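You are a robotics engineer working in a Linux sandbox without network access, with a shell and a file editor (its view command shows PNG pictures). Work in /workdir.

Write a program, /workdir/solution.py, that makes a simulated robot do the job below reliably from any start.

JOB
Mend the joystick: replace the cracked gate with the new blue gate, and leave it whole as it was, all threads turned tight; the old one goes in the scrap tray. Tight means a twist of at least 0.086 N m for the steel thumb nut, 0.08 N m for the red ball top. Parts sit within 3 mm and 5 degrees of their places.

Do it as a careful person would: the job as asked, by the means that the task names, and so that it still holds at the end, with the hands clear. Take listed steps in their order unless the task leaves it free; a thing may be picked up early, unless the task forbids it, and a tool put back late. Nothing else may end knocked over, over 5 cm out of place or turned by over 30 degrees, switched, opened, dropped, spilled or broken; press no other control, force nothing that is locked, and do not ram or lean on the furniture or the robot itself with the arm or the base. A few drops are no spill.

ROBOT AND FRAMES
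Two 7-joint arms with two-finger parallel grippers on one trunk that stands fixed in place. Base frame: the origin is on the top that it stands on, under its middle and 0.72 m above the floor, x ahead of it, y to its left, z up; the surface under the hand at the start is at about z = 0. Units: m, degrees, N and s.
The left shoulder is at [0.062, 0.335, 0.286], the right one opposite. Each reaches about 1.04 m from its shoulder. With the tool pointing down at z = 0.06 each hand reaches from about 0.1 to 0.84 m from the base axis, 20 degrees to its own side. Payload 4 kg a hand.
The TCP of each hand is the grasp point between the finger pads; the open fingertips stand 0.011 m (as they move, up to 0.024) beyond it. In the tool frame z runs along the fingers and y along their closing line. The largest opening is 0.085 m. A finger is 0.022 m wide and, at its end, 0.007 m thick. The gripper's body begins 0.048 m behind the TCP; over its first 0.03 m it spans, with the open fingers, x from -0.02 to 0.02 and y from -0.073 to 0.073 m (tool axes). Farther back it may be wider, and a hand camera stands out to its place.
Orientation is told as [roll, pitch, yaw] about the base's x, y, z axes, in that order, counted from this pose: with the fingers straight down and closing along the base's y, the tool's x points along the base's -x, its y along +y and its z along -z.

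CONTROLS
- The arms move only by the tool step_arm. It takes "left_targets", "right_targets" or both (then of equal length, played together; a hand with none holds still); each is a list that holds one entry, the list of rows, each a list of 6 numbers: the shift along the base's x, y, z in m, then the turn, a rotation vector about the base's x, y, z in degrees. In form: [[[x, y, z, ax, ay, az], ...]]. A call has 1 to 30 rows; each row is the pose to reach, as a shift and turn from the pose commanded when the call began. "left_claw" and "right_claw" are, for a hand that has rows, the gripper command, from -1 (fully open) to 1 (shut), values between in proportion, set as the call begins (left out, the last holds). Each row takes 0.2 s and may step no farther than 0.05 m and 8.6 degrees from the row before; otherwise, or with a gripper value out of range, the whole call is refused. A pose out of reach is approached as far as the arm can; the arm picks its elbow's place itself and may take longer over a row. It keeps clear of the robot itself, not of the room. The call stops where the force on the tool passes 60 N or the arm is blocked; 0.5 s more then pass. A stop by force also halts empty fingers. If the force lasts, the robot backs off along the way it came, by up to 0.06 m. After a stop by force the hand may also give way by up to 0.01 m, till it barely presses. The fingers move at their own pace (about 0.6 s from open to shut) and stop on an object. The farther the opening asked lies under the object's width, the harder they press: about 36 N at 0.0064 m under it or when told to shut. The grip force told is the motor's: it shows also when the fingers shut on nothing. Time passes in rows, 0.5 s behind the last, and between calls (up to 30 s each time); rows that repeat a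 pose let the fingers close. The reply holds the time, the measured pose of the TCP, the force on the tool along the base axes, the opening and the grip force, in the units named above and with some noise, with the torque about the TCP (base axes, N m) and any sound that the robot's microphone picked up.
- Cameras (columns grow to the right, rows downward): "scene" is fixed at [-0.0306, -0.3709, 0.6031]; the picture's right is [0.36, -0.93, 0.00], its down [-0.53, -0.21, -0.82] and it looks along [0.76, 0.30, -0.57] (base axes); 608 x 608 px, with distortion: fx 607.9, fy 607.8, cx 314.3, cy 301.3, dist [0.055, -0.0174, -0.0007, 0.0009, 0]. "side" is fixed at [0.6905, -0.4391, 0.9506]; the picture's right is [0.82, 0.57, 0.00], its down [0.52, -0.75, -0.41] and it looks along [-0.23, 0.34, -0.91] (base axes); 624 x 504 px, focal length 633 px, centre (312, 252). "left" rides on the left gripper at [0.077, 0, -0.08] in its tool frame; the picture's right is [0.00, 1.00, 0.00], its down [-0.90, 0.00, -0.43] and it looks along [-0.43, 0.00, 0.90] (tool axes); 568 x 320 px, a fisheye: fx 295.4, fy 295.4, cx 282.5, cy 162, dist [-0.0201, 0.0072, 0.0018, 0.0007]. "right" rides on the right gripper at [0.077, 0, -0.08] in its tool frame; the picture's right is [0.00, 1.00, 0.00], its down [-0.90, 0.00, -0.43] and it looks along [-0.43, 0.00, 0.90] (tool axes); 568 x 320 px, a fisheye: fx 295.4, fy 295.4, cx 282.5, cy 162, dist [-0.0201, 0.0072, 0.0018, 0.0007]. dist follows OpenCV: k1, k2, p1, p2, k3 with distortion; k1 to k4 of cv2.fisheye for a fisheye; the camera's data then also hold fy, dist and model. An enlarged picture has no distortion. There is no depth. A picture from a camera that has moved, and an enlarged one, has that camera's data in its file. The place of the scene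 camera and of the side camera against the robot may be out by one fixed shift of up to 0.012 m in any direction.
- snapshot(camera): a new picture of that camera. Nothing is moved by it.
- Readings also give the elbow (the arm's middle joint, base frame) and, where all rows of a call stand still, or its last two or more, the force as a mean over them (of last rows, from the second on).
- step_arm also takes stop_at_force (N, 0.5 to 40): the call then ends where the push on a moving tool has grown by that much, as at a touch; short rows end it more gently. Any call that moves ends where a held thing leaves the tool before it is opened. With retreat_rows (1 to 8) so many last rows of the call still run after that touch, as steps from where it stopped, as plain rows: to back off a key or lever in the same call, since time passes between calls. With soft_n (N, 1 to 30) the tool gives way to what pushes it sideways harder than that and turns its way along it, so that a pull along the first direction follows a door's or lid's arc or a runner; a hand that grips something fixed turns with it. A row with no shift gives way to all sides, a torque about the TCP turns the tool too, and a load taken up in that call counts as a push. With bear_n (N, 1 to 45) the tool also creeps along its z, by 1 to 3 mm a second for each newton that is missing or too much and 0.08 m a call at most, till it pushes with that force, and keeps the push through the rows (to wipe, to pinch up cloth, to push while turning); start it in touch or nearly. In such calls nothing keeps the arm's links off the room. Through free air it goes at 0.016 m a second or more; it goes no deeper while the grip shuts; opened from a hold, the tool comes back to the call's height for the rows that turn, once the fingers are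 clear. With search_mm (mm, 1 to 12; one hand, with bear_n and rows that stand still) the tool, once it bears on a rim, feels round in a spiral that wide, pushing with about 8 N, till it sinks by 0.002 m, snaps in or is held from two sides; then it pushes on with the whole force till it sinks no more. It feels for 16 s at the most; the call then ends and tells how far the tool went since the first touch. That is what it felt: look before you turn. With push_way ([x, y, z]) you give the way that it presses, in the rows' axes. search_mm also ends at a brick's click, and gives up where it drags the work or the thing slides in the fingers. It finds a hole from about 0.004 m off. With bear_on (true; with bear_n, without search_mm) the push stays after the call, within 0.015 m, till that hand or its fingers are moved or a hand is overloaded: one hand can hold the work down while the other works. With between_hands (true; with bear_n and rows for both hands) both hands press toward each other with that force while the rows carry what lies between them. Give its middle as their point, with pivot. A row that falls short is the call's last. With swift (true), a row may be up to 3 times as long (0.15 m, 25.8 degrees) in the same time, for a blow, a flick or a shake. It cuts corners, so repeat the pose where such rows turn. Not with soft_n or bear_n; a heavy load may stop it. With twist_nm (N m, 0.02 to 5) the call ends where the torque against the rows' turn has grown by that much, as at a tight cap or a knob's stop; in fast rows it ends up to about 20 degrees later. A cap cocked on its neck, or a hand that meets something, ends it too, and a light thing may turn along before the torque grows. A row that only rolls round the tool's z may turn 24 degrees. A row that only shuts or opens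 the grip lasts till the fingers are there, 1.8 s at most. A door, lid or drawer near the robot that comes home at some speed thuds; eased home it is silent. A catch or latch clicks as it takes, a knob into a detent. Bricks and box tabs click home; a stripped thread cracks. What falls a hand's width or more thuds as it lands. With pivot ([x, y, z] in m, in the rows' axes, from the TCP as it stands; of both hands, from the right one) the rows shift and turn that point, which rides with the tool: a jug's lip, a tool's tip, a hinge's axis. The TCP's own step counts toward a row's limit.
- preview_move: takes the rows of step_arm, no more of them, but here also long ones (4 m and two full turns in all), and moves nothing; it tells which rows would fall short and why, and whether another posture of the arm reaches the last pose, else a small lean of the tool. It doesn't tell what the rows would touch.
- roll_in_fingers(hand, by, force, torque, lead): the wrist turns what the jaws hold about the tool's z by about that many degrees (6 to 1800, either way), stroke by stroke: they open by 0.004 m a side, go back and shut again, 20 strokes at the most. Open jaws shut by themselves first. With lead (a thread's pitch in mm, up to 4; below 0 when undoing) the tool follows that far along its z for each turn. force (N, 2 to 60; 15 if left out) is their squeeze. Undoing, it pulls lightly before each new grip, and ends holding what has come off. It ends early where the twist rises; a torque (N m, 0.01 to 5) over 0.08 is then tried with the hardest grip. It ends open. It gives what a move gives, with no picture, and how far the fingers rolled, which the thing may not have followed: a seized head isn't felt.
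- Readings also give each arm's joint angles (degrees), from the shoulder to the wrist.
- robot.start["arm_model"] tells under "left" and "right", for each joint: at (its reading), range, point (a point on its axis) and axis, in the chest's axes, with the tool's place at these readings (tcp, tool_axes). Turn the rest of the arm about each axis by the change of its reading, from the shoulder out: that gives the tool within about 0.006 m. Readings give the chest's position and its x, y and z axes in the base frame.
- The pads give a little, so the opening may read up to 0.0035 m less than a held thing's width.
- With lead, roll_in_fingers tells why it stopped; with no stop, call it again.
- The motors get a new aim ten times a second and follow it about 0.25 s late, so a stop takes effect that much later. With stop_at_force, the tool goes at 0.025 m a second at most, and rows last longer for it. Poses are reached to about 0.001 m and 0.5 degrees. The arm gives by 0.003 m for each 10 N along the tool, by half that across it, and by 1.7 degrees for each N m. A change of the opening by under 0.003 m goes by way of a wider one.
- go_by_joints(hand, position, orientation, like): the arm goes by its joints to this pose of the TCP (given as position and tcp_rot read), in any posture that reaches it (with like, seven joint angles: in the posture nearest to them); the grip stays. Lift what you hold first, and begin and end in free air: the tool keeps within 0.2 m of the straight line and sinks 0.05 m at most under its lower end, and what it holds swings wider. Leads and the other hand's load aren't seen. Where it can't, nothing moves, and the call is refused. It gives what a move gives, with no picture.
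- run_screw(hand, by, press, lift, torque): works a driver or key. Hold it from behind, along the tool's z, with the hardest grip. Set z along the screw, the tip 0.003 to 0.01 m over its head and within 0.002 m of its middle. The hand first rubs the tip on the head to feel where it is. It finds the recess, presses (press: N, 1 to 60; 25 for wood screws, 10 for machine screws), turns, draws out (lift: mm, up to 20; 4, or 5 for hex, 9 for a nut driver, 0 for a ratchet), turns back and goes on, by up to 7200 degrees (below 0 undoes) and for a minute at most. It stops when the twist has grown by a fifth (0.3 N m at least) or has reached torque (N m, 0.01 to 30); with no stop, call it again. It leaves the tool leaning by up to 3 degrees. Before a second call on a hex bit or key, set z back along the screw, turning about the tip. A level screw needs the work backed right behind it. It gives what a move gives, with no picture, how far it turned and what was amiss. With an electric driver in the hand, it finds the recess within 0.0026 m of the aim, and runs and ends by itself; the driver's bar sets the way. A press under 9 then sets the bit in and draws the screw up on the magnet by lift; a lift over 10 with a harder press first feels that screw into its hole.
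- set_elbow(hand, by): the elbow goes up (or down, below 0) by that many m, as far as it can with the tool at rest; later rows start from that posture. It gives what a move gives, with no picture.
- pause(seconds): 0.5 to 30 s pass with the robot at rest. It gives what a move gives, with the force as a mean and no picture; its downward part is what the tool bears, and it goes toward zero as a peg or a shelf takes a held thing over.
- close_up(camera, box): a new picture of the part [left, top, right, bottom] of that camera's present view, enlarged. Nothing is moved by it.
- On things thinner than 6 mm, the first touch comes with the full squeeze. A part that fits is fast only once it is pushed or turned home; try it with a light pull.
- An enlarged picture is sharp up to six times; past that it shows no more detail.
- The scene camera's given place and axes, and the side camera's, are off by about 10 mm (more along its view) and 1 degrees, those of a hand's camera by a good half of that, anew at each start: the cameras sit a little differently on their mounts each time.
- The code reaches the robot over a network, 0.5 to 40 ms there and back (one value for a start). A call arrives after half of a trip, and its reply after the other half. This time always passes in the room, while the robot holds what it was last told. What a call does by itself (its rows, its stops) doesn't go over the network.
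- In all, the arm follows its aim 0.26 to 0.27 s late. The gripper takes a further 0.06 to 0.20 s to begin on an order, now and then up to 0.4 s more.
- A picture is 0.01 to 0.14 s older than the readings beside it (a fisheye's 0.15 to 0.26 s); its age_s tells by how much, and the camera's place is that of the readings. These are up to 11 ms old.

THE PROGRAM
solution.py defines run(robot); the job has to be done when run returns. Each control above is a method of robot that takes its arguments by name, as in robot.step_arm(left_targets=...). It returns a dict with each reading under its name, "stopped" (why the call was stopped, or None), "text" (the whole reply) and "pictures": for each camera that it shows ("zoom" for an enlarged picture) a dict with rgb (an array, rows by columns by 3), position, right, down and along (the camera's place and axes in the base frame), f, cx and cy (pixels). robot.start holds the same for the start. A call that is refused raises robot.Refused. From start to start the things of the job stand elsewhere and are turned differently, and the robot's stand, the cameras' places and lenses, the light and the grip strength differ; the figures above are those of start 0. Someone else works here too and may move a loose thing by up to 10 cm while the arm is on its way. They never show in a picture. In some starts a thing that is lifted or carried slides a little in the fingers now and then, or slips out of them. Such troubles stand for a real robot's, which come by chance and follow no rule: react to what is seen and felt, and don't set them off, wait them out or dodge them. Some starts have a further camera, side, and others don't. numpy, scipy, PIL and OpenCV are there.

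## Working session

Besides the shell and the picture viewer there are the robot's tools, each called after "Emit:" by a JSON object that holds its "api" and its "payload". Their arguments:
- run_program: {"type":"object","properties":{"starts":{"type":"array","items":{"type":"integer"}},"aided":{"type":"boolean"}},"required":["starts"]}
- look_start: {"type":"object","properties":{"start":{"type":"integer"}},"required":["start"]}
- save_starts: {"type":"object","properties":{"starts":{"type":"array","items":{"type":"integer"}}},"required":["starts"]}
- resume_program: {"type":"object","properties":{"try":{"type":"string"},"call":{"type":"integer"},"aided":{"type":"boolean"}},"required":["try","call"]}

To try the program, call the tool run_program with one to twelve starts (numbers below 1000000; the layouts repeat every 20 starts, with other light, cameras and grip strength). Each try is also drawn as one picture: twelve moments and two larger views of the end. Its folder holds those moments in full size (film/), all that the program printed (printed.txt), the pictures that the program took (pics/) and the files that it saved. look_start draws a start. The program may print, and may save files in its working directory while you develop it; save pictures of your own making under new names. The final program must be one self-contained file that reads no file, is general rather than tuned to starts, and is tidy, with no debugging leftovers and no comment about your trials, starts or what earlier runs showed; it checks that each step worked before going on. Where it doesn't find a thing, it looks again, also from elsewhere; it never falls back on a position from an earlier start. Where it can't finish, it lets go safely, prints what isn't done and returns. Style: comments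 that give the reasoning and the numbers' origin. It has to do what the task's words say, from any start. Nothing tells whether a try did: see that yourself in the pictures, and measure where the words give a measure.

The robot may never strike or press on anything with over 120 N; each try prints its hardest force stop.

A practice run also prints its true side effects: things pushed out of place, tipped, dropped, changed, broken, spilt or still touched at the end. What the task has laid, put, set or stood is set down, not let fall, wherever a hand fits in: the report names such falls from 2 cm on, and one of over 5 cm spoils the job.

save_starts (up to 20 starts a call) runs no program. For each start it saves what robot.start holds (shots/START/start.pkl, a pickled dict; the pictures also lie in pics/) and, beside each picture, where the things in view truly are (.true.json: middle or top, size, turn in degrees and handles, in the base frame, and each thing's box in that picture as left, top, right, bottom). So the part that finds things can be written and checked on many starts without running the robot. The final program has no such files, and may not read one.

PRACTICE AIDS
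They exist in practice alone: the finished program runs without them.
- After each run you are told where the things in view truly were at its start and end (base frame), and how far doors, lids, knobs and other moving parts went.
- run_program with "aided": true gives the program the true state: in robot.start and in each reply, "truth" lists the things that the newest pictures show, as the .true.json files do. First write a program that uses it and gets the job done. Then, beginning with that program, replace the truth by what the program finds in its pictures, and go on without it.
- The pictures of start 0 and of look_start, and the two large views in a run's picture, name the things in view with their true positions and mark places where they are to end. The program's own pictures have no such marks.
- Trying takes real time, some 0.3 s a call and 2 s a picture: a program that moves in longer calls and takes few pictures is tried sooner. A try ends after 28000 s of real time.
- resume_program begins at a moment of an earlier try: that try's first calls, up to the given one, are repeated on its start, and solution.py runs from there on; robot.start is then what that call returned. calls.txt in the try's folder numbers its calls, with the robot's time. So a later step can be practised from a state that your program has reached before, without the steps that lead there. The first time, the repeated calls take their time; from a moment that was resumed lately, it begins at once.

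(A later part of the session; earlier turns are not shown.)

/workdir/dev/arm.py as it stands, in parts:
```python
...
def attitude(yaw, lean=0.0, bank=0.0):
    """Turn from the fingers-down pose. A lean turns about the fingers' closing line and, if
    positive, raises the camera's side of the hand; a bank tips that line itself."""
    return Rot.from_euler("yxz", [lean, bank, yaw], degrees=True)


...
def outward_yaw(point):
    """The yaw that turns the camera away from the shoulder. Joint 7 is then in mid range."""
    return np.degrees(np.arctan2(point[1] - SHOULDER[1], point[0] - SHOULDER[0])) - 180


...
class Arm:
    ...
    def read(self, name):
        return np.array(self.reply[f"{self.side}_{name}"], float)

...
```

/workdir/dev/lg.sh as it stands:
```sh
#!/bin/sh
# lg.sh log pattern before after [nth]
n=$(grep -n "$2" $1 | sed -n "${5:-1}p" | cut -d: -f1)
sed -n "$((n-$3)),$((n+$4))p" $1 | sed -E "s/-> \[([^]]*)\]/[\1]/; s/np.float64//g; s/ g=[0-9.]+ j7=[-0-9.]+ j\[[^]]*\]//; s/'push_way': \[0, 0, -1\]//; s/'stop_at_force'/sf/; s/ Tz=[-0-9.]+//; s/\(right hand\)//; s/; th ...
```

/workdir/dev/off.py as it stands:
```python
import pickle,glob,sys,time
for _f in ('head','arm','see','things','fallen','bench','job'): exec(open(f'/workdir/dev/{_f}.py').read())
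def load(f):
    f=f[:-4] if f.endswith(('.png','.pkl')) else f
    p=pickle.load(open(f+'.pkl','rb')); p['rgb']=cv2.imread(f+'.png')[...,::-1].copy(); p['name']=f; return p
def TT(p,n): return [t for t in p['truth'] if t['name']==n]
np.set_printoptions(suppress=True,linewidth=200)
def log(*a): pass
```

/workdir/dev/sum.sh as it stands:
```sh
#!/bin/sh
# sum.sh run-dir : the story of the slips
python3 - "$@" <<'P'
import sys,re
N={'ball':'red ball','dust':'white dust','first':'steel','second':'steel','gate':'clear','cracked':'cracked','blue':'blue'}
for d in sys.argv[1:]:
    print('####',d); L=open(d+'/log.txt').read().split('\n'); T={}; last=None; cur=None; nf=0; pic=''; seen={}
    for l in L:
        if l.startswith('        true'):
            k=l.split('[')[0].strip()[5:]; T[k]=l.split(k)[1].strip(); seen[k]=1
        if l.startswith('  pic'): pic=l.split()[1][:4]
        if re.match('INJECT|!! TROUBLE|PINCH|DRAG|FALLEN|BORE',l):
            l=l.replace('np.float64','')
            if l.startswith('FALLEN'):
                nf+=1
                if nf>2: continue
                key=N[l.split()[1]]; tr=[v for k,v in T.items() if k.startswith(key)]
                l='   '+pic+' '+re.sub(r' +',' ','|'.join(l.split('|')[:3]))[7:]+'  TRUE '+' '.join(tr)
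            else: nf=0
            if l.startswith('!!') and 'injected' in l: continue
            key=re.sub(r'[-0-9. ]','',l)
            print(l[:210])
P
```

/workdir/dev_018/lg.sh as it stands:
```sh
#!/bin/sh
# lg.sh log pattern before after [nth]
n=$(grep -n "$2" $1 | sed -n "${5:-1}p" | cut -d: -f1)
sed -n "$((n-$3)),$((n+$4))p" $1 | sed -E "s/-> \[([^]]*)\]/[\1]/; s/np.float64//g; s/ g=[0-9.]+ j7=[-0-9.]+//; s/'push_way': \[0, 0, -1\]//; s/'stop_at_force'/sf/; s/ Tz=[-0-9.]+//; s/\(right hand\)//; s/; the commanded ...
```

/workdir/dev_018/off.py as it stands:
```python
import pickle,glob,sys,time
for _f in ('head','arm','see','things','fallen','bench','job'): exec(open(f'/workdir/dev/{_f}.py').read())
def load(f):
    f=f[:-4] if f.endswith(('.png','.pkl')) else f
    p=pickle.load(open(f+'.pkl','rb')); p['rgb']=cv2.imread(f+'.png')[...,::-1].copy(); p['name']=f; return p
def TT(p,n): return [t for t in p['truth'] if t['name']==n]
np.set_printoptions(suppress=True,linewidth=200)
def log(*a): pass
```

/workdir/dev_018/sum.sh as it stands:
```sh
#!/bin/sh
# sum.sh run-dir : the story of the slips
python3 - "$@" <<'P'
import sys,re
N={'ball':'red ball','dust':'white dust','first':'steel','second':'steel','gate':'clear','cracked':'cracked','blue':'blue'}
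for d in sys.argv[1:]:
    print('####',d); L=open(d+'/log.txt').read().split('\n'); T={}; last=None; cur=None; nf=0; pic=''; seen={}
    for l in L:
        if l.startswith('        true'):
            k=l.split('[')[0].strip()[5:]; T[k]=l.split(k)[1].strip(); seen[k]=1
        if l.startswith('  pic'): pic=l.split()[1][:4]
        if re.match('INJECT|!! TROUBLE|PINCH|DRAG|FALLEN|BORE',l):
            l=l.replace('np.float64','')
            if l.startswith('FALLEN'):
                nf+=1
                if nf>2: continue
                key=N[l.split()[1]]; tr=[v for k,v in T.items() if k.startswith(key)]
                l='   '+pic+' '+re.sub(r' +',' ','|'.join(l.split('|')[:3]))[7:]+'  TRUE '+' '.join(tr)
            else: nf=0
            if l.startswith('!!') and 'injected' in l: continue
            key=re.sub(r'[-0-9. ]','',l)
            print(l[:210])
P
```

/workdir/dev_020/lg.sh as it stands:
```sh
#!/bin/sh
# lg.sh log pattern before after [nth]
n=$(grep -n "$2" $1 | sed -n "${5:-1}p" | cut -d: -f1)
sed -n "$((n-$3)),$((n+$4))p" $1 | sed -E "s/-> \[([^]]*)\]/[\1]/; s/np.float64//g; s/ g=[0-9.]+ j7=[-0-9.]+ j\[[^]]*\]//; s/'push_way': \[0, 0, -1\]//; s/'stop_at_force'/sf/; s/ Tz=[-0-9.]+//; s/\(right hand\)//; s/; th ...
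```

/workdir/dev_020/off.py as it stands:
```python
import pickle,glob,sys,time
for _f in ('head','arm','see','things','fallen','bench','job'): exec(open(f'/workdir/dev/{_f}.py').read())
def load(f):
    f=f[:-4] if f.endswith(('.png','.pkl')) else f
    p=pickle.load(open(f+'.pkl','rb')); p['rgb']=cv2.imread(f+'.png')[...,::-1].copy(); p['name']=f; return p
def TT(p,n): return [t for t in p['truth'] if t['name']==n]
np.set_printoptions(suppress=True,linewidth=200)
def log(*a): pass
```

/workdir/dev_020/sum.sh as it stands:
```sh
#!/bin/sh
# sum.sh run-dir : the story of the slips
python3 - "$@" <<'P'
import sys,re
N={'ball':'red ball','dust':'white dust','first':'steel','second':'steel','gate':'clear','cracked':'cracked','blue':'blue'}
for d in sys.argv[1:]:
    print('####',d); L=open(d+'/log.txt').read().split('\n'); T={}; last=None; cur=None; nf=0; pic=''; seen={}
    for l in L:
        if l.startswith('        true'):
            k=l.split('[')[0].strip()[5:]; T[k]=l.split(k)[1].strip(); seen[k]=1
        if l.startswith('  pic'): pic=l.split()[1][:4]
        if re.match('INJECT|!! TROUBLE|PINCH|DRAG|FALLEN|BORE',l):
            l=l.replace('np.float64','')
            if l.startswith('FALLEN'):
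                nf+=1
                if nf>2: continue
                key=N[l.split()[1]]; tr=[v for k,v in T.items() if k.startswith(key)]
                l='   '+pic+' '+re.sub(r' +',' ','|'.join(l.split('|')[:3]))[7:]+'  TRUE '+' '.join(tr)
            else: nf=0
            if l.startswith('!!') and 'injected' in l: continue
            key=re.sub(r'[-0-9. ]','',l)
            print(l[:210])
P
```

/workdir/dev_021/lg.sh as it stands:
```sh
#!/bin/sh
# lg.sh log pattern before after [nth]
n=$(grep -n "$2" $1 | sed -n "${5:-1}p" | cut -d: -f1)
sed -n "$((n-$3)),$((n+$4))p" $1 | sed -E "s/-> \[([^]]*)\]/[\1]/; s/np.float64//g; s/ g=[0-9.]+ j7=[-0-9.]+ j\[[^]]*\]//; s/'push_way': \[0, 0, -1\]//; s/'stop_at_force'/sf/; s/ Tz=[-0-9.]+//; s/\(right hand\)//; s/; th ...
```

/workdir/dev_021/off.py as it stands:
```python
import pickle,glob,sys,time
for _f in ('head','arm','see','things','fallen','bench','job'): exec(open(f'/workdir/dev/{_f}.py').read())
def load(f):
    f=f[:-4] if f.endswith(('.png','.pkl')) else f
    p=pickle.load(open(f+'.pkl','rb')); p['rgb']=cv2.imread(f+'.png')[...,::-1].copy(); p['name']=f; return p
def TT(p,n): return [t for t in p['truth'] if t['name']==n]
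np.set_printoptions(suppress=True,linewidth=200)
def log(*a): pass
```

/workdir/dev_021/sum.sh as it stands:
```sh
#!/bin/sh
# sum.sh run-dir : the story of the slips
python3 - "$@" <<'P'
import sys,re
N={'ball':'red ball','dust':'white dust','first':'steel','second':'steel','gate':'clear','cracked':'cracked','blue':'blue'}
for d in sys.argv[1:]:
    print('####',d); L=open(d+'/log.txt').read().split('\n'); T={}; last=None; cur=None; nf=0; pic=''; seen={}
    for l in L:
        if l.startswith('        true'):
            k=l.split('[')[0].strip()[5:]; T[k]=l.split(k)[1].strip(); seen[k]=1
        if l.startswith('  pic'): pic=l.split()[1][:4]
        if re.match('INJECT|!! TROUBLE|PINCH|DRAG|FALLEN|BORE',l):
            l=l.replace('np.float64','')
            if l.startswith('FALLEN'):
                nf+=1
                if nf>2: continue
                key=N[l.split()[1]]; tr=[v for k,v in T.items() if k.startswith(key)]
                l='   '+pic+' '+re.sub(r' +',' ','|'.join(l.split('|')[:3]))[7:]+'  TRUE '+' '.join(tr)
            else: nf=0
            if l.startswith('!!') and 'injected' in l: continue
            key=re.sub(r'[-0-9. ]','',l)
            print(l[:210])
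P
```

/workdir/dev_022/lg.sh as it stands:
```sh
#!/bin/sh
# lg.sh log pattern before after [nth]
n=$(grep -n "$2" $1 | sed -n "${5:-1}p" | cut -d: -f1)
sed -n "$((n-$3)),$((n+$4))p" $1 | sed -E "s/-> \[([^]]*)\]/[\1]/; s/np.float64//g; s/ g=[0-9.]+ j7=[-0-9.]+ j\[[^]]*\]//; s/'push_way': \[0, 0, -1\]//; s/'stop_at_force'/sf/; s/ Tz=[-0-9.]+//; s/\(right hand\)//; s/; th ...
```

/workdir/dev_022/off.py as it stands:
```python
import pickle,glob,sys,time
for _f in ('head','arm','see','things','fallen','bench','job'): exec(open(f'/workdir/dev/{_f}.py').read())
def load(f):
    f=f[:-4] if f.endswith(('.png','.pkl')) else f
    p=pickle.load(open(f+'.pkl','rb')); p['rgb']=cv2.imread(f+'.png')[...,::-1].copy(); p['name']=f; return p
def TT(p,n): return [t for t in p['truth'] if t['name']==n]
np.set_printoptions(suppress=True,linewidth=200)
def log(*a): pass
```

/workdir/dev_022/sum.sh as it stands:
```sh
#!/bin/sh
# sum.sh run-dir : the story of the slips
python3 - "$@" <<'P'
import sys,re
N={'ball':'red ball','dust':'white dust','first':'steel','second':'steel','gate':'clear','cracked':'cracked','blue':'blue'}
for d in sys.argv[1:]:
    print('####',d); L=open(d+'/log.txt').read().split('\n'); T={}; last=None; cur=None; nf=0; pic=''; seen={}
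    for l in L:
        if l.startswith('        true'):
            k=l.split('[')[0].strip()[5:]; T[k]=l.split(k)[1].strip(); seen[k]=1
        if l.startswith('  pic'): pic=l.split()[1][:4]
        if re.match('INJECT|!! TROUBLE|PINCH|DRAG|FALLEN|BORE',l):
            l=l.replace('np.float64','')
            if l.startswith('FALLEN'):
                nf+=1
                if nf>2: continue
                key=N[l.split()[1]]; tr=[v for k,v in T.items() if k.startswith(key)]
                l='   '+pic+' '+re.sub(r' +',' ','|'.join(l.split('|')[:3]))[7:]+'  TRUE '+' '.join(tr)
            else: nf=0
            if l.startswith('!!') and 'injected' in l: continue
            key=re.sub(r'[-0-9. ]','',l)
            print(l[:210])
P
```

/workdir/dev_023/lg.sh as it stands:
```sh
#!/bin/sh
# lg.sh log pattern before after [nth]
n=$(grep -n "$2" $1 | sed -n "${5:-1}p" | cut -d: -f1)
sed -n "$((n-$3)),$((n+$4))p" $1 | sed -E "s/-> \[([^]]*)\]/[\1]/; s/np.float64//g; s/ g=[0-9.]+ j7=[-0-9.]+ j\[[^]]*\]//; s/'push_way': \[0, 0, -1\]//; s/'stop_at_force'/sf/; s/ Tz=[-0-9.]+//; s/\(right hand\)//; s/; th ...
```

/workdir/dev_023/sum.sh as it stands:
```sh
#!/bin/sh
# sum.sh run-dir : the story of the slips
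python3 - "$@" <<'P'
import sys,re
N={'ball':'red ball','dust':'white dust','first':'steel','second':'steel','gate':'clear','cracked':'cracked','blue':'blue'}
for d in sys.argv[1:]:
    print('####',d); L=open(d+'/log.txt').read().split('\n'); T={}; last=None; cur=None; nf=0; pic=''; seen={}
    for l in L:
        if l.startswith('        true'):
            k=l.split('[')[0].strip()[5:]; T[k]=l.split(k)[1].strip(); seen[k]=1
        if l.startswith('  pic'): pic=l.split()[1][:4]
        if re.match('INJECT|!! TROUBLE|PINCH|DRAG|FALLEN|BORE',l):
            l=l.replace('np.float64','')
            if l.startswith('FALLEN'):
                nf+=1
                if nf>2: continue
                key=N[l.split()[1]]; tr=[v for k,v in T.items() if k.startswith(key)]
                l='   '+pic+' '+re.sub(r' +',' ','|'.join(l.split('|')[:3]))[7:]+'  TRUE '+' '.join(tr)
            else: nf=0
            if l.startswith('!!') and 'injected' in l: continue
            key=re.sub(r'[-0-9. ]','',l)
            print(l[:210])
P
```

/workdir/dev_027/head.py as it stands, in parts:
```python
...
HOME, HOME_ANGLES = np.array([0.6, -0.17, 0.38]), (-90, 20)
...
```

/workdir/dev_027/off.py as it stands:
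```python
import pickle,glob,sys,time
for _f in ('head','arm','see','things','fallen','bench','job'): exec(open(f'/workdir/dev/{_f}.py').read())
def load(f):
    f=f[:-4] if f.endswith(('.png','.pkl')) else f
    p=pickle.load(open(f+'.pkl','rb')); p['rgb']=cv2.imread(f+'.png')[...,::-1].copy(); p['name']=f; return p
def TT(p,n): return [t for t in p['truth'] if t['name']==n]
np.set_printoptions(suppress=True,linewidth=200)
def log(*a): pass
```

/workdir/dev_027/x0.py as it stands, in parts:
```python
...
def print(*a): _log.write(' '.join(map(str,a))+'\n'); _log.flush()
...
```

```bash
cd /workdir; sh dev/sum.sh runs/028_* | cut -c1-200
```

```text
#### runs/028_start280
INJECT gate cover [17.  4.]
   p025 gate cover [ 613. -156. 104.] | 0.52 [ 622.8 -161.4 60.6] t44 1 | 0.52 [ 622.8 -161.3 60.7] t44 1   TRUE [0.623, -0.16, 0.058] 1.0 41
PINCH gate cover [ 593.3 -177.    89.4] [-89.   0.  46.] 0 0.006
   p028 gate cover [ 587. -312. 7.] | 0.79 [ 565.1 -314.1 8.7] t0 1 | 0.79 [ 565.1 -314.1 8.7] t0 1   TRUE [0.565, -0.313, 0.01] 5.0 0
INJECT cracked gate [21.  2.]
   p037 cracked gate [ 617. -158. 103.] | 0.80 [ 623.5 -156.9 60.1] t42 1 | 0.80 [ 623.6 -156.8 60. ] t43 1   TRUE [0.623, -0.157, 0.058] 1.0 41
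PINCH cracked gate [ 594.1 -142.5   86.8] [-89.   0.  48.] -1 0.01
   p040 cracked gate [ 448. -319. 7.] | 0.89 [ 465.2 -317.2 12.2] t0 1 | 0.89 [ 465.2 -317.1 12.2] t0 1   TRUE [0.465, -0.317, 0.012] -173.0 0
PINCH cracked gate [ 466.1 -323.1   29.2] [-82.   0.   0.] 0 0.054
   p043 cracked gate [ 424. -320. 7.] | 0.89 [ 423.6 -320.3 13.2] t0 1 | 0.88 [ 423.6 -320. 13.1] t0 1   TRUE [0.424, -0.32, 0.012] -175.0 0
INJECT gate cover [18. -4.]
   p061 gate cover [ 614. -164. 104.] | 0.52 [ 623.3 -162.2 59.5] t43 1 | 0.52 [ 623.3 -162.2 59.7] t43 1   TRUE [0.624, -0.162, 0.058] 1.0 41
PINCH gate cover [ 593.  -177.7   87.5] [-89.   0.  47.] 0 0.006
   p064 gate cover [ 587. -311. 7.] | 0.76 [ 564.9 -313.8 10.1] t0 1 | 0.76 [ 564.9 -313.8 10.1] t0 1   TRUE [0.564, -0.313, 0.01] 5.0 0
#### runs/028_start283
INJECT gate cover [18. -5.]
   p025 gate cover [ 579. -250. 104.] | 0.48 [ 588.1 -246.6 60.4] t45 1 | 0.48 [ 588.2 -246.6 60.5] t44 1   TRUE [0.589, -0.246, 0.058] 5.0 41
PINCH gate cover [ 562.9 -264.    92. ] [-84.   0.  34.] 1 0.006
   p028 gate cover [582. -96. 7.] | 0.71 [602.8 -96.4 11.2] t0 1 | 0.70 [602.8 -96.4 11.1] t0 1   TRUE [0.603, -0.096, 0.01] -179.0 0
INJECT cracked gate [21. -3.]
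   p037 cracked gate [ 582. -248. 104.] | 0.75 [ 583.7 -248.3 63.4] t59 1 | 0.74 [ 583.5 -248.4 63.3] t59 1   TRUE [0.584, -0.248, 0.062] -2.0 57
PINCH cracked gate [ 562.7 -265.6   97.2] [-91.   0.  31.] 0 0.01
   p040 cracked gate [585. -95. 13.] | 0.88 [601.6 -94.8 17.4] t10 1 | 0.88 [601.6 -94.8 17.3] t10 1   TRUE [0.602, -0.095, 0.016] -179.0 9
PINCH cracked gate [604.5 -95.   34.3] [-89.   1. -10.] 0 0.054
   p043 cracked gate [561. -95. 13.] | 0.88 [560.7 -95.4 19.5] t0 1 | 0.88 [560.7 -95.5 19.5] t0 1   TRUE [0.561, -0.095, 0.018] 1.0 0
!! TROUBLE gate cover it slipped out of the fingers
   p060 gate cover [ 561. -112. 61.] | 0.73 [560.1 -96.7 10.6] t0 1 | 0.73 [560.2 -96.7 10.6] t0 1   TRUE [0.56, -0.097, 0.01] -8.0 0
#### runs/028_start287
INJECT gate cover [-18.  -7.]
   p025 gate cover [ 554. -219. 104.] | 0.55 [ 572. -215.2 43.4] t0 0 | 0.56 [ 571.9 -215.4 43.6] t0 0   TRUE [0.544, -0.214, 0.058] -8.0 41
PINCH gate cover [ 566.4 -232.5   93. ] [-98.   0. -23.] 0 0.006
!! TROUBLE gate cover the fingers did not close on the gate cover
   p029 gate cover [ 547. -215. 58.] | 0.85 [ 445.3 -168.3 9.1] t71 0 | 0.79 [ 454.1 -148.9 32.3] t110 0   TRUE [0.544, -0.214, 0.058] -8.0 41
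PINCH gate cover [ 567.2 -232.6   90.5] [81.  0. 25.] -1 0.006
!! TROUBLE gate cover the fingers did not close on the gate cover
   p033 gate cover [ 546. -215. 56.] | 0.84 [ 452.4 -176.8 24.6] t70 0 | 0.57 [ 572. -214.6 43.2] t0 0   TRUE [0.544, -0.213, 0.058] -8.0 41
PINCH gate cover [ 572.1 -196.7   91.3] [-98.   0. -24.] 0 0.006
!! TROUBLE gate cover the fingers did not close on the gate cover
   p037 gate cover [ 547. -214. 57.] | 0.54 [ 572. -214.9 43.4] t0 0 | 0.54 [ 572. -215. 43.4] t0 0   TRUE [0.544, -0.212, 0.058] -8.0 41
PINCH gate cover [ 565.7 -237.5   91.8] [-97.   0. -23.] -2 0.006
!! TROUBLE gate cover the fingers did not close on the gate cover
   p041 gate cover [ 548. -213. 57.] | 0.90 [ 440.9 -165.8 -1.8] t72 0 | 0.87 [ 445.7 -171.2 9.7] t71 0   TRUE [0.544, -0.212, 0.058] -8.0 41
PINCH gate cover [ 572.7 -195.5   91.3] [81.  0. 24.] 0 0.006
!! TROUBLE gate cover the fingers did not close on the gate cover
   p045 gate cover [ 547. -213. 57.] | 0.58 [ 571.6 -214.6 44.2] t6 0 | 0.57 [ 571.9 -214.6 43.9] t0 0   TRUE [0.545, -0.212, 0.058] -8.0 41
   p048 gate cover [ 583. -244. 83.] | 0.54 [ 572.2 -215.8 41.8] t0 0 | 0.54 [ 571.8 -215.7 43.2] t0 0   TRUE [0.545, -0.212, 0.058] -8.0 41
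PINCH gate cover [ 569.5 -234.2   95. ] [82.  0. 24.] 0 0.006
!! TROUBLE gate cover the fingers did not close on the gate cover
   p067 gate cover [ 547. -213. 57.] | 0.57 [ 571.9 -214.7 43.9] t0 0 | 0.57 [ 571.8 -214.8 43.8] t0 0   TRUE [0.545, -0.212, 0.058] -8.0 41
PINCH gate cover [ 574.1 -186.8   91.4] [-99.   0. -24.] 0 0.006
!! TROUBLE gate cover the fingers did not close on the gate cover
#### runs/028_start292
INJECT gate cover [ 17. -10.]
   p025 gate cover [ 621. -201. 104.] | 0.56 [ 602. -199.7 44.2] t6 0 | 0.56 [ 602. -199.6 44.4] t6 0   TRUE [0.629, -0.192, 0.058] 28.0 41
PINCH gate cover [ 606.9 -217.4   88.2] [-62.   0.  48.] 1 0.006
!! TROUBLE gate cover the gate cover met something on its way
!! TROUBLE gate cover it found no way there; nothing moved
!! TROUBLE gate cover it found no way there; nothing moved
!! TROUBLE gate cover it found no way there; nothing moved
!! TROUBLE gate cover it found no way there; nothing moved
!! TROUBLE gate cover it found no way there; nothing moved
!! TROUBLE gate cover it found no way there; nothing moved
#### runs/028_start295
INJECT gate cover [19. -5.]
   p025 gate cover [ 620. -206. 107.] | 0.48 [ 627. -198.2 59.9] t44 1 | 0.47 [ 627. -198.3 60. ] t44 1   TRUE [0.628, -0.197, 0.058] 11.0 41
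PINCH gate cover [ 594.3 -186.1   88.4] [-78.   0.  46.] 1 0.006
   p028 gate cover [582. -63. 7.] | 0.74 [603. -61.8 10.7] t0 1 | 0.74 [603. -61.8 10.7] t0 1   TRUE [0.603, -0.062, 0.01] -175.0 0
INJECT cracked gate [20. -3.]
   p037 cracked gate [ 621. -204. 104.] | 0.82 [ 628. -200.6 59.8] t43 1 | 0.82 [ 628. -200.6 59.9] t43 1   TRUE [0.628, -0.2, 0.058] 11.0 41
PINCH cracked gate [ 603.1 -223.9   86.9] [-78.   0.  47.] 1 0.01
   p040 cracked gate [586. -62. 13.] | 0.89 [603.5 -61.6 17.4] t10 1 | 0.88 [603.4 -61.6 17.5] t10 1   TRUE [0.604, -0.061, 0.016] -176.0 8
PINCH cracked gate [607.2 -72.3  34.3] [-86.   0. -10.] -1 0.054
   p043 cracked gate [562. -65. 13.] | 0.90 [561.6 -65. 19.2] t0 1 | 0.90 [561.5 -65.1 19.3] t0 1   TRUE [0.562, -0.065, 0.018] 5.0 0
INJECT gate cover [17. -9.]
   p060 gate cover [ 619. -209. 102.] | 0.48 [ 628.4 -202.6 59.7] t42 1 | 0.48 [ 628.3 -202.6 59.9] t43 1   TRUE [0.628, -0.202, 0.058] 11.0 41
PINCH gate cover [ 601.4 -223.3   87.7] [-79.   0.  48.] 0 0.006
   p063 gate cover [582. -62. 7.] | 0.77 [604.6 -60.1 11.1] t0 1 | 0.77 [604.6 -60.1 11.1] t0 1   TRUE [0.604, -0.06, 0.01] -175.0 0
#### runs/028_start298
INJECT gate cover [19. -2.]
   p025 gate cover [ 591. -240. 104.] | 0.51 [ 598.1 -247.6 59.4] t42 1 | 0.51 [ 598.2 -247.5 59.7] t42 1   TRUE [0.599, -0.247, 0.058] -7.0 41
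PINCH gate cover [ 570.6 -217.1   87.1] [-97.   0.  48.] 0 0.006
   p028 gate cover [624. -90. 7.] | 0.71 [645.2 -88.9 11.2] t0 1 | 0.71 [645.2 -88.9 11.2] t0 1   TRUE [0.645, -0.089, 0.01] -179.0 0
INJECT cracked gate [18. -7.]
   p037 cracked gate [ 589. -244. 103.] | 0.82 [ 599.6 -240.1 60.2] t41 1 | 0.82 [ 599.6 -240.1 60.2] t41 1   TRUE [0.6, -0.24, 0.058] -7.0 41
PINCH cracked gate [ 572.8 -215.4   85.5] [-96.   0.  49.] 3 0.01
   p040 cracked gate [ 388. -309. 7.] | 0.81 [ 400.4 -311.4 25.4] t30 1 | 0.81 [ 400.3 -311.4 25.4] t30 1   TRUE [0.4, -0.312, 0.024] -176.0 29
DRAG cracked gate [-0.01840281 -0.00783177  0.        ] [-87.  30.   0.]
   p043 cracked gate [ 403. -311. 21.] | 0.88 [ 384.3 -313.5 13. ] t0 1 | 0.88 [ 384.3 -313.5 13.1] t0 1   TRUE [0.385, -0.314, 0.012] 177.0 0
INJECT gate cover [ 20. -10.]
   p059 gate cover [ 590. -247. 106.] | 0.64 [ 599. -241.2 59.9] t43 1 | 0.64 [ 599. -241.2 59.9] t43 1   TRUE [0.6, -0.241, 0.058] -7.0 41
PINCH gate cover [ 567.1 -252.5   88.1] [-97.   0.  47.] 0 0.006
   p062 gate cover [613. -91. 7.] | 0.71 [635. -89.4 10.6] t0 1 | 0.71 [635. -89.4 10.6] t0 1   TRUE [0.635, -0.09, 0.01] -178.0 0
```

```bash
cd /workdir && W=220 sh dev/lg.sh runs/028_start287/log.txt "PINCH" 0 22 1; echo; W=250 sh dev/lg.sh runs/028_start292/log.txt "PINCH" 0 30 1; grep -A12 PINCH runs/028_start292/log.txt | grep -o "j7=.*\]" 
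```

```text
PINCH gate cover [ 566.4 -232.5   93. ] [-98.   0. -23.] 0 0.006
  t=526.4 11x[31.7, -1.5, -60.1]/52 w16.0  [571.6, -233.6, 155.1] [-23.1, 0.0, -98.6] F=[-1.1, -0.1, 0.4] o=16.5 
  t=528.9 10x[0.0, 0.0, -48.2]  {sf: 4} [571.5, -233.1, 106.2] [-23.1, 0.0, -98.7] F=[0.5, -0.4, -0.3] o=16.5 
  t=530.1 3x[-5.8, 0.8, -13.8]  {sf: 4} [566.1, -232.9, 92.8] [-23.1, 0.0, -98.7] F=[0.0, -0.8, 0.7] o=16.5 
  t=531.2 1x[0.0, 0.0, 0.0] w0.0  [565.7, -232.9, 95.1] [-23.4, 0.0, -98.3] F=[-0.9, 0.17, 2.59] o=8.5 
        true clear gate cover1 [0.544, -0.214, 0.06] -8.0 46
!! TROUBLE gate cover the fingers did not close on the gate cover
  t=532.8 1x[0.0, 0.0, 0.0] w17.5  [565.4, -232.9, 95.1] [-23.3, -0.2, -98.3] F=[-0.55, -0.42, 0.87] o=17.7 
        true clear gate cover1 [0.544, -0.214, 0.058] -8.0 41
  t=534.4 5x[0.0, 0.0, 20.0]  {sf: 6} [566.6, -232.4, 113.5] [-23.2, -0.1, -98.3] F=[0.1, 0.4, -0.1] o=17.7 
  t=535.4 2x[0.0, 0.0, 42.1]   [566.3, -232.0, 154.8] [-22.7, 0.2, -98.3] F=[0.3, 0.3, -0.9] o=17.7 
  t=536.7 4x[6.5, 18.1, 0.0]/23 w68.0  [572.6, -213.5, 155.3] [-0.2, 0.2, -98.6] F=[-0.3, -0.3, 1.0] o=68.1 
  pic p026_check_case_
CASE [ 572.62 -214.9    -8.48] 6 0.19
  t=538.8 2x[-16.9, 43.3, 60.0]/3 w85.3  [555.2, -170.5, 215.4] [0.0, 0.0, -101.8] F=[-0.2, -0.3, -1.2] o=85.3 
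  pic p027_close_views_
  t=545.5 25x[-17.8, -87.1, 0.0]/180 w85.3  [538.7, -257.6, 215.5] [0.0, 0.0, 78.0] F=[0.8, 0.8, 0.9] o=85.3 
  pic p028_close_views_
  t=550.2 15x[-9.2, 47.2, 0.0]/92 w85.3  [529.3, -210.4, 214.9] [0.3, 20.1, 168.4] F=[0.7, 0.7, 0.9] o=85.3 
  pic p029_close_views_
FALLEN gate cover [ 547. -215.   58.] | 0.85 [ 445.3 -168.3    9.1] t71 0 | 0.79 [ 454.1 -148.9   32.3] t110 0 | 0.54 [ 571.5 -214.4   43.9] t7 0 | 0.54 [ 571.5 -214.7   43.6] t5 0 | 0.51 [ 544.6 -214.2   58.4] t41 1
SWIVEL [] []
PINCH gate cover [ 567.2 -232.6   90.5] [81.  0. 25.] -1 0.006

PINCH gate cover [ 606.9 -217.4   88.2] [-62.   0.  48.] 1 0.006
  t=526.2 20x[-10.8, -9.0, -60.1]/82 w16.0  [596.8, -222.2, 155.8] [47.8, -0.3, -62.1] F=[0.0, -0.2, 0.0] o=15.6 
  t=529.2 12x[0.0, 0.0, -56.8]  {sf: 4} [597.4, -222.7, 99.4] [47.7, -0.2, -62.1] F=[0.2, 0.0, 0.4] o=15.6 
  t=530.3 3x[9.8, 5.2, -10.1]  {sf: 4} [607.3, -217.0, 88.4] [47.7, -0.3, -62.1] F=[1.1, -0.4, 0.3] o=15.6 
  t=531.5 1x[0.0, 0.0, 0.0] w0.0  [607.0, -217.2, 88.4] [47.7, -0.2, -62.1] F=[-0.22, -0.32, 0.36] o=5.9 
        true clear gate cover1 [0.629, -0.192, 0.059] 28.0 44
SPOT gate cover [-0.095  0.12 ] 180.0
  t=534.2 9x[0.0, 0.0, 41.1]  {sf: 6} [607.0, -217.2, 129.7] [47.7, -0.3, -62.1] F=[-0.5, 1.1, -1.1] o=5.9 
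        true clear gate cover1 [0.629, -0.192, 0.101] 28.0 43
  t=546.1 25x[-46.5, 177.6, 18.6]/39  {sf: 8} [560.5, -39.9, 148.5] [18.3, 1.2, -88.7] F=[0.6, -0.8, -0.9] o=5.9 
        true clear gate cover1 [0.573, -0.027, 0.108] 5.0 72
  t=550.4 25x[0.0, 0.0, -60.9]/171  {sf: 8} [560.0, -39.5, 118.1] [18.0, 1.0, -178.9] F=[-0.2, -0.6, -0.5] o=5.9 right hand out of reach, approached as far as the arm can: row 14 (row 14: joint 7 at its end (1 is at the shoulder); short by 0.0 m and 
        true clear gate cover1 [0.572, -0.054, 0.074] -97.0 72
!! TROUBLE gate cover the gate cover met something on its way
  t=551.9 5x[0.0, 0.0, 20.0]  {sf: 6} [560.1, -39.5, 139.3] [17.9, 1.0, -178.9] F=[0.5, -0.1, -0.5] o=5.9 
        true clear gate cover1 [0.572, -0.054, 0.096] -97.0 72
  t=552.7 1x[0.0, 0.0, 16.9]   [560.8, -40.1, 155.8] [17.9, 1.0, -179.0] F=[-0.3, 0.1, 0.5] o=5.9 
        true clear gate cover1 [0.572, -0.054, 0.112] -97.0 72
  t=556.4 16x[18.7, -186.1, 0.0]/117   [578.8, -225.0, 156.1] [18.2, 1.5, -62.1] F=[-0.6, -0.4, 0.0] o=5.9 
        true clear gate cover1 [0.586, -0.209, 0.108] 8.0 76
  t=558.2 6x[21.3, 55.6, 225.0]   [600.5, -170.1, 380.4] [18.1, 1.4, -62.2] F=[0.3, -0.5, -0.7] o=5.9 
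        true clear gate cover1 [0.608, -0.154, 0.332] 8.0 76
!! TROUBLE gate cover it found no way there; nothing moved
  t=560.0 6x[-21.3, -55.6, -225.0]/0   [577.5, -226.0, 155.7] [18.2, 1.6, -62.1] F=[0.1, 0.6, -1.1] o=5.9 
        true clear gate cover1 [0.585, -0.21, 0.107] 9.0 76
  t=561.8 6x[21.3, 55.6, 225.0]   [601.4, -169.9, 381.7] [18.1, 1.6, -62.1] F=[-0.5, 0.2, -0.4] o=5.9 
        true clear gate cover1 [0.608, -0.154, 0.333] 9.0 76
!! TROUBLE gate cover it found no way there; nothing moved
  t=563.7 6x[-21.3, -55.6, -225.0]/0   [578.4, -225.5, 156.0] [18.1, 1.6, -62.1] F=[-0.6, -0.4, -1.1] o=5.9 
        true clear gate cover1 [0.585, -0.209, 0.108] 9.0 76
  t=565.5 6x[21.3, 55.6, 225.0]   [598.9, -169.5, 382.0] [18.0, 1.6, -62.1] F=[0.2, -0.3, -1.3] o=5.9 
j7=55.3 j[20, 55, -36]
j7=64.3 j[22, 45, -45]
j7=64.4 j[21, 44, -45]
j7=64.3 j[21, 44, -45]
j7=59.1 j[20, 50, -39]
j7=-87.8 j[57, 137, -47]
j7=-175.2 j[114, 99, -111]
```

```bash
cd /workdir && for f in runs/0{18,19,20,21,22,23,25,27,28}_*/log.txt; do awk -v f=$f '/ joints ->/{n++; if(n>1) print f, prev} /^  t=/{prev=$0}' $f; done | sed -E 's/F=.* o=/ o=/' | cut -c1-220 | head -30; grep "^  t=" runs/028_start292/log.txt | tail -42 | sed -E 's/F=.* o=/ o=/; s/\{[^}]*\}//' | cut -c1-200 | head -28; tail -5 runs/028_start292/calls.txt | cut -c1-300; python3 - <<'E'
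import pickle,glob
s=pickle.load(open(glob.glob('/workdir/shots/0/start.pkl')[0],'rb'))
m=s['arm_model']['right']; print(m)
E
```

```text
runs/020_start208/log.txt   t=61.7 6x[52.5, -19.9, 225.0]   -> [600.0, -168.0, 379.9] [-0.2, 0.2, 39.9]  o=45.2 g=0.2 j7=-135.3 j[74, -49, 113] 
runs/020_start208/log.txt   t=650.8 8x[204.7, -15.6, 225.0]   -> [599.6, -170.2, 380.1] [0.4, -12.9, -0.9]  o=64.3 g=0.0 j7=130.0 j[-85, 59, 99] 
runs/020_start208/log.txt   t=1601.8 8x[215.6, -27.8, 225.0]   -> [601.8, -171.9, 378.8] [0.1, -0.2, -62.6]  o=68.0 g=0.1 j7=80.7 j[-70, 49, 111] 
runs/020_start208/log.txt   t=2248.6 9x[246.5, -43.7, 225.0]   -> [600.8, -168.6, 378.4] [0.1, 0.5, -57.9]  o=67.7 g=0.0 j7=85.7 j[-68, 47, 111] 
runs/020_start208/log.txt   t=2564.1 9x[246.9, -40.5, 225.0]   -> [599.1, -169.8, 380.5] [0.1, 0.2, -58.4]  o=67.4 g=0.1 j7=85.6 j[-67, 46, 110] 
runs/020_start208/log.txt   t=2714.9 7x[100.3, -110.9, 225.0]   -> [600.3, -168.6, 380.0] [-0.1, -0.5, 123.3]  o=67.4 g=0.1 j7=96.9 j[-34, -158, -105] 
runs/020_start208/log.txt   t=3686.9 8x[215.6, -27.6, 225.0]   -> [599.7, -167.2, 378.2] [-0.3, 0.0, -62.3]  o=67.5 g=0.1 j7=81.5 j[-67, 47, 111] 
runs/020_start209/log.txt   t=736.7 8x[186.8, -42.4, 225.0]   -> [601.4, -172.2, 381.9] [0.0, 0.1, -64.6]  o=64.0 g=0.0 j7=79.9 j[-67, 47, 111] 
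runs/020_start209/log.txt   t=1530.1 7x[-50.6, 125.8, 225.0]   -> [601.8, -169.7, 379.4] [0.0, 19.8, -176.6]  o=41.3 g=0.0 j7=-45.0 j[-75, 50, 84] 
runs/020_start209/log.txt   t=1805.6 8x[188.3, -42.3, 225.0]   -> [599.5, -168.1, 378.8] [-0.2, 0.3, -64.2]  o=43.5 g=0.1 j7=79.0 j[-69, 48, 112] 
runs/020_start210/log.txt   t=1161.0 6x[33.1, 15.8, 225.0]   -> [600.6, -169.5, 381.3] [-0.4, 20.1, -164.2]  o=29.7 g=0.0 j7=-28.2 j[-71, 42, 78] 
runs/020_start210/log.txt   t=1440.0 7x[156.0, 23.8, 225.0]   -> [601.5, -169.5, 378.3] [-0.1, -0.1, -72.5]  o=29.8 g=0.2 j7=70.8 j[-70, 49, 112] 
runs/020_start210/log.txt   t=1897.4 8x[175.6, -51.0, 225.0]   -> [599.3, -170.2, 380.3] [-0.2, 0.2, -62.1]  o=29.9 g=0.1 j7=81.2 j[-70, 49, 112] 
runs/020_start211/log.txt   t=2791.0 7x[155.2, 16.5, 225.0]   -> [598.7, -170.9, 379.4] [0.1, 0.0, -71.9]  o=29.2 g=0.1 j7=72.1 j[-66, 46, 110] 
runs/020_start212/log.txt   t=2359.4 8x[196.8, -40.9, 225.0]   -> [601.7, -172.4, 382.0] [-0.4, 0.3, -63.9]  o=42.2 g=0.0 j7=80.3 j[-69, 49, 112] 
runs/020_start213/log.txt   t=929.2 7x[-178.3, 31.7, 196.9]   -> [599.9, -169.3, 380.0] [-0.5, 7.1, 136.0]  o=64.1 g=0.1 j7=-61.2 j[6, 3, 96] 
runs/020_start213/log.txt   t=1775.5 8x[197.0, -39.7, 225.0]   -> [600.3, -170.2, 380.1] [-0.2, 0.3, -64.0]  o=42.2 g=0.0 j7=79.7 j[-69, 48, 112] 
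runs/020_start214/log.txt   t=274.4 7x[106.6, -65.6, 225.0]   -> [599.5, -168.8, 380.7] [-0.2, 20.1, -152.7]  o=45.1 g=0.1 j7=-13.1 j[-69, 36, 76] 
runs/020_start214/log.txt   t=493.1 7x[137.0, 2.7, 225.0]   -> [600.9, -168.7, 380.1] [0.2, 20.0, -158.5]  o=45.2 g=0.1 j7=-16.7 j[-61, 32, 74] 
runs/020_start214/log.txt   t=833.3 6x[-33.8, -67.8, 225.0]   -> [599.8, -169.1, 379.6] [0.1, 20.1, -158.2]  o=45.0 g=0.0 j7=-26.8 j[-82, 50, 82] 
runs/020_start214/log.txt   t=1054.3 7x[106.6, -65.6, 225.0]   -> [600.0, -170.6, 379.7] [0.0, 20.0, -152.4]  o=45.3 g=0.0 j7=-13.9 j[-72, 38, 77] 
runs/020_start214/log.txt   t=1399.9 6x[-33.8, -67.8, 225.0]   -> [598.1, -169.6, 381.0] [-0.3, 20.2, -158.4]  o=45.1 g=0.2 j7=-27.1 j[-83, 50, 82] 
runs/020_start215/log.txt   t=617.4 8x[201.3, -42.9, 225.0]   -> [601.3, -172.3, 379.7] [-0.1, 0.0, -63.6]  o=66.5 g=0.0 j7=80.3 j[-69, 48, 111] 
runs/020_start215/log.txt   t=989.5 6x[23.9, 39.8, 225.0]   -> [599.6, -170.3, 381.6] [0.3, 20.1, -166.7]  o=68.1 g=0.2 j7=33.7 j[95, -55, 89] 
runs/020_start215/log.txt   t=1440.5 8x[181.8, 75.2, 225.0]   -> [599.9, -170.1, 379.9] [-0.1, 0.0, -79.0]  o=28.6 g=0.0 j7=64.3 j[-70, 49, 112] 
runs/021_start208/log.txt   t=244.4 7x[102.4, 2.9, 225.0]   -> [599.2, -169.1, 381.3] [0.2, 0.1, -7.3]  o=25.6 g=0.0 j7=134.9 j[-74, 52, 113] 
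runs/021_start208/log.txt   t=765.0 8x[215.4, -41.3, 225.0]   -> [598.6, -170.1, 380.6] [0.0, 0.3, -63.3]  o=66.6 g=0.0 j7=79.7 j[-70, 49, 112] 
runs/021_start208/log.txt   t=1759.7 8x[215.8, -41.2, 225.0]   -> [598.0, -169.3, 380.1] [0.1, -0.1, -62.6]  o=43.8 g=0.0 j7=79.5 j[-72, 50, 112] 
runs/021_start210/log.txt   t=710.7 8x[177.1, 128.5, 223.9]   -> [601.3, -170.3, 381.1] [0.6, 40.4, 157.6]  o=29.7 g=0.0 j7=-93.2 j[-88, 84, 97] 
runs/021_start214/log.txt   t=1578.7 8x[123.7, 133.4, 225.0]   -> [599.8, -169.1, 380.7] [0.2, -0.1, -88.3]  o=43.2 g=0.0 j7=-87.0 j[60, 142, -109] 
  t=458.6 15x[0.0, 0.0, -72.5]   -> [602.2, -200.0, 84.0] [-0.1, 0.1, -62.3]  o=68.2 g=0.1 j7=72.7 j[-51, 46, 66] 
  t=459.7 3x[0.0, 0.0, -15.0]   -> [602.5, -200.0, 68.9] [-0.1, 0.1, -62.3]  o=68.2 g=0.1 j7=72.1 j[-50, 46, 64] 
  t=461.2 1x[0.0, 0.0, 2.0]   -> [602.1, -198.6, 70.7] [-0.1, 0.1, -62.3]  o=68.2 g=0.2 j7=72.0 j[-50, 46, 64] 
  t=462.0 1x[-0.7, 0.1, -2.7]   -> [601.6, -199.8, 67.9] [-0.1, 0.1, -62.3]  o=68.2 g=0.1 j7=72.0 j[-50, 46, 64] 
  t=463.7 1x[0.0, 0.0, 0.0] w0.0  -> [601.4, -198.7, 68.2] [-0.2, 0.0, -62.3]  o=58.1 g=31.1 j7=71.9 j[-50, 46, 64] 
  t=468.1 12x[0.0, 0.0, 57.7]   -> [601.0, -198.9, 125.6] [0.0, 0.0, -62.3]  o=58.1 g=30.5 j7=74.5 j[-52, 43, 70] 
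  t=469.6 2x[19.6, -1.9, 0.0]/4   -> [621.1, -200.6, 124.8] [-0.1, 0.1, -57.8]  o=58.1 g=30.2 j7=81.0 j[-52, 44, 73] 
  t=470.5 1x[0.0, 0.0, 0.0] w67.1  -> [621.3, -200.8, 125.4] [-0.1, 0.1, -57.8]  o=66.6 g=0.1 j7=81.1 j[-52, 44, 73] 
  t=473.5 1x[0.0, 0.0, 0.0] w75.6  -> [621.3, -200.8, 125.3] [-0.1, 0.1, -57.8]  o=75.9 g=0.2 j7=81.1 j[-52, 44, 73] 
  t=474.9 4x[0.0, 0.0, 20.0]   -> [621.3, -200.7, 145.3] [-0.1, 0.1, -57.8]  o=75.9 g=0.0 j7=81.4 j[-54, 43, 75] 
  t=475.6 1x[0.0, 0.0, 9.9]   -> [621.4, -200.7, 155.2] [-0.1, 0.1, -57.8]  o=75.9 g=0.2 j7=81.9 j[-54, 43, 76] 
  t=476.9 1x[-19.7, 1.5, 0.0]/4 w68.0  -> [601.3, -199.6, 154.5] [0.0, -0.1, -62.4]  o=67.9 g=0.0 j7=75.4 j[-54, 42, 74] 
  t=479.2 3x[-10.0, 31.3, 60.2]/15 w85.3  -> [591.6, -168.2, 215.7] [-0.1, -0.3, -47.0]  o=85.0 g=0.0 j7=88.8 j[-58, 41, 82] 
  t=485.7 24x[60.5, -65.0, 0.0]/180 w85.3  -> [652.2, -232.7, 215.3] [-0.2, -0.1, 132.8]  o=85.0 g=0.0 j7=-63.4 j[-17, 12, 79] 
  t=490.3 15x[-43.9, 19.8, -0.1]/92 w85.3  -> [608.0, -214.1, 215.2] [0.2, 19.9, -136.9]  o=85.0 g=0.1 j7=15.5 j[-49, 24, 48] 
  t=526.2 20x[-10.8, -9.0, -60.1]/82 w16.0  -> [596.8, -222.2, 155.8] [47.8, -0.3, -62.1]  o=15.6 g=0.0 j7=55.3 j[20, 55, -36] 
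  t=529.2 12x[0.0, 0.0, -56.8]   -> [597.4, -222.7, 99.4] [47.7, -0.2, -62.1]  o=15.6 g=0.0 j7=64.3 j[22, 45, -45] 
  t=530.3 3x[9.8, 5.2, -10.1]   -> [607.3, -217.0, 88.4] [47.7, -0.3, -62.1]  o=15.6 g=0.0 j7=64.4 j[21, 44, -45] 
  t=531.5 1x[0.0, 0.0, 0.0] w0.0  -> [607.0, -217.2, 88.4] [47.7, -0.2, -62.1]  o=5.9 g=30.0 j7=64.3 j[21, 44, -45] 
  t=534.2 9x[0.0, 0.0, 41.1]   -> [607.0, -217.2, 129.7] [47.7, -0.3, -62.1]  o=5.9 g=29.7 j7=59.1 j[20, 50, -39] 
  t=546.1 25x[-46.5, 177.6, 18.6]/39   -> [560.5, -39.9, 148.5] [18.3, 1.2, -88.7]  o=5.9 g=29.5 j7=-87.8 j[57, 137, -47] 
  t=550.4 25x[0.0, 0.0, -60.9]/171   -> [560.0, -39.5, 118.1] [18.0, 1.0, -178.9]  o=5.9 g=29.6 j7=-175.2 j[114, 99, -111] right hand out of reach, approached as far as the arm can: row 14 (row 14: jo
  t=551.9 5x[0.0, 0.0, 20.0]   -> [560.1, -39.5, 139.3] [17.9, 1.0, -178.9]  o=5.9 g=29.5 j7=-175.2 j[115, 101, -112] 
  t=552.7 1x[0.0, 0.0, 16.9]   -> [560.8, -40.1, 155.8] [17.9, 1.0, -179.0]  o=5.9 g=29.8 j7=-175.3 j[115, 102, -113] 
  t=556.4 16x[18.7, -186.1, 0.0]/117   -> [578.8, -225.0, 156.1] [18.2, 1.5, -62.1]  o=5.9 g=29.9 j7=-9.8 j[98, 96, -90] 
  t=558.2 6x[21.3, 55.6, 225.0]   -> [600.5, -170.1, 380.4] [18.1, 1.4, -62.2]  o=5.9 g=29.8 j7=-38.9 j[100, 114, -101] 
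  t=560.0 6x[-21.3, -55.6, -225.0]/0   -> [577.5, -226.0, 155.7] [18.2, 1.6, -62.1]  o=5.9 g=29.7 j7=-10.4 j[91, 101, -82] 
  t=561.8 6x[21.3, 55.6, 225.0]   -> [601.4, -169.9, 381.7] [18.1, 1.6, -62.1]  o=5.9 g=29.4 j7=-39.1 j[100, 113, -101] 
256 579.8 s step_arm
257 581.6 s step_arm
258 583.3 s step_arm
259 585.1 s step_arm
260 586.9 s step_arm
{'at': [-44.41, 30.64, -81.56, 84.1, 30.3, 90.77, 144.63], 'range': [[-175.0, 175.0], [-126.0, 126.0], [-175.0, 175.0], [2.0, 145.0], [-175.0, 175.0], [-117.0, 117.0], [-175.0, 175.0]], 'point': [[0.06, -0.33, -0.1283], [0.0562, -0.3338, 0.0], [0.1284, -0.4134, 0.181], [0.2018, -0.484, 0.3653], [0.3685, -0.359, 0.3714], [0.4548, -0.2976, 0.3729], [0.4549, -0.2974, 0.2054]], 'axis': [[0.0, 0.0, 1.0], [0.6998, 0.7144, 0.0], [-0.3641, 0.3567, -0.8604], [-0.5053, 0.7003, 0.5042], [-0.8156, -0.5784, -0.0141], [-0.5784, 0.8157, -0.0003], [-0.0007, -0.0001, 1.0]], 'slides': [False, False, False, False, False, False, False], 'tcp': [0.4549, -0.2974, 0.0634], 'tool_axes': [[-1.0, 0.0004, -0.0007], [0.0004, 1.0, 0.0002], [0.0007, 0.0001, -1.0]]}
```

```bash
cd /workdir && for f in runs/0{18,19,20,21,22,23,25,27,28}_*/log.txt; do awk -v f=$f '/ joints ->/{n++; if(n>1) print f, prev, "=>", $1} /^  t=/{prev=$0}' $f; done | sed -E 's/F=.* o=/ o=/' | grep -E ", -[0-9]+\] +=>" | cut -c1-220; grep -l "no way there" runs/*/printed.txt; cat > dev/t32.py <<'E'
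exec(open('dev/off.py').read())
m=pickle.load(open('/workdir/shots/0/start.pkl','rb'))['arm_model']['right']
P,A,Q0=np.array(m['point']),np.array(m['axis']),np.array(m['at']); RG=np.array(m['range'])
def fk(q):
    p=np.array(m['tcp']); R=Rot.identity()
    for i in range(6,-1,-1):
        r=Rot.from_rotvec(A[i]*(q[i]-Q0[i]),degrees=True); p=P[i]+r.apply(p-P[i]); R=r*R
    return p+[0,0,0.286],R
def ik(p,R,like,w=1e-5):
    def f(q):
        a,b=fk(q); return np.r_[a-p,(b*R.inv()).as_rotvec()*0.3,w*(q-like)]
    s=least_squares(f,np.clip(like,RG[:,0]+1,RG[:,1]-1),bounds=RG.T); return s.x if np.abs(s.fun[:6]).max()<1e-3 else None
def dev(a,b):
    ps=np.array([fk(a+(b-a)*t)[0] for t in np.linspace(0,1,21)]); d=ps[-1]-ps[0]
    t=np.clip((ps-ps[0])@d/(d@d+1e-9),0,1); return np.linalg.norm(ps-ps[0]-t[:,None]*d,axis=1).max(),min(ps[0,2],ps[-1,2])-ps[:,2].min()
o=outward_yaw(HOME); qh=ik(HOME,attitude(*HOME_ANGLES),np.array([o+180,35,0,65,0,80,-90-o])); print(np.round(qh))
starts=[]
for ang in [(-62,0,18),(-180,0,0),(-240,20,0),(-160,45,0)]:
    for j3 in (-100,-50,50,100):
        for j7 in (-120,0,120):
            q=ik(HOME,attitude(*ang),np.array([16+0.6*j3,50,j3,70,np.sign(j3)*130,-90,j7]))
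            if q is not None and q[5]<0: starts.append(q); break
print(len(starts),'direct',np.round([dev(q,qh)[0] for q in starts],2))
for tcp,lean in [((0.8,-0.11,0.5),60),((0.8,-0.11,0.55),70),((0.75,-0.13,0.55),70),((0.8,-0.11,0.6),80),((0.6,-0.17,0.38),50),((0.7,-0.14,0.45),60)]:
    qi=ik(np.array(tcp),attitude(o,lean),np.array([o+180,35,0,65,0,10,0]))
    print(tcp,lean,np.round(qi),np.round(np.max([dev(q,qi) for q in starts],axis=0),3),np.round(dev(qi,qh),3))
E
OMP_NUM_THREADS=1 python3 dev/t32.py
```

```text
runs/020_start208/log.txt   t=2714.9 7x[100.3, -110.9, 225.0]   -> [600.3, -168.6, 380.0] [-0.1, -0.5, 123.3]  o=67.4 g=0.1 j7=96.9 j[-34, -158, -105]  => t=2725.7
runs/021_start214/log.txt   t=1578.7 8x[123.7, 133.4, 225.0]   -> [599.8, -169.1, 380.7] [0.2, -0.1, -88.3]  o=43.2 g=0.0 j7=-87.0 j[60, 142, -109]  => t=1592.2
runs/021_start218/log.txt   t=426.5 8x[63.9, 165.0, 225.0]   -> [601.7, -171.3, 380.4] [0.0, 0.1, -92.5]  o=28.4 g=0.2 j7=-99.5 j[32, 160, -105]  => t=440.9
runs/021_start218/log.txt   t=515.4 8x[64.0, 165.5, 225.0]   -> [601.4, -170.5, 380.3] [0.0, 0.0, -92.8]  o=28.7 g=0.1 j7=-99.6 j[32, 160, -105]  => t=528.7
runs/021_start218/log.txt   t=666.4 8x[63.1, 165.5, 225.0]   -> [598.5, -170.3, 380.5] [0.3, -0.3, -92.8]  o=28.5 g=0.0 j7=-99.3 j[34, 160, -104]  => t=681.4
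runs/021_start218/log.txt   t=754.7 8x[63.6, 165.8, 225.0]   -> [599.2, -168.2, 381.7] [-0.2, 0.0, -92.5]  o=28.9 g=0.0 j7=-99.7 j[32, 160, -105]  => t=769.6
runs/021_start218/log.txt   t=1007.2 8x[63.8, 165.7, 225.0]   -> [599.7, -169.3, 377.4] [0.0, 0.4, -93.0]  o=28.4 g=0.1 j7=-99.8 j[32, 160, -104]  => t=1020.2
runs/028_start292/printed.txt
[  3.  33.  -6.  51. -16.  93.  81.]
16 direct [0.38 0.39 0.4  0.4  0.45 0.45 0.47 0.48 0.43 0.43 0.43 0.43 0.27 0.26 0.3  0.32]
(0.8, -0.11, 0.5) 60 [16. 27. -0. 64.  0. 29.  0.] [0.238 0.012] [0.044 0.002]
(0.8, -0.11, 0.55) 70 [16. 23. -0. 70.  0. 17. -0.] [0.233 0.013] [0.057 0.001]
(0.75, -0.13, 0.55) 70 [14. 16. -2. 80. -1. 14.  1.] [0.227 0.013] [0.054 0.   ]
(0.8, -0.11, 0.6) 80 [16. 21. -0. 73.  0.  6. -0.] [0.243 0.015] [0.073 0.001]
(0.6, -0.17, 0.38) 50 [ 15.   5.  -1. 108.  -0.  16.   0.] [0.352 0.018] [0.032 0.019]
(0.7, -0.14, 0.45) 60 [16. 14. -1. 93.  0. 13. -0.] [0.272 0.017] [0.044 0.008]
```

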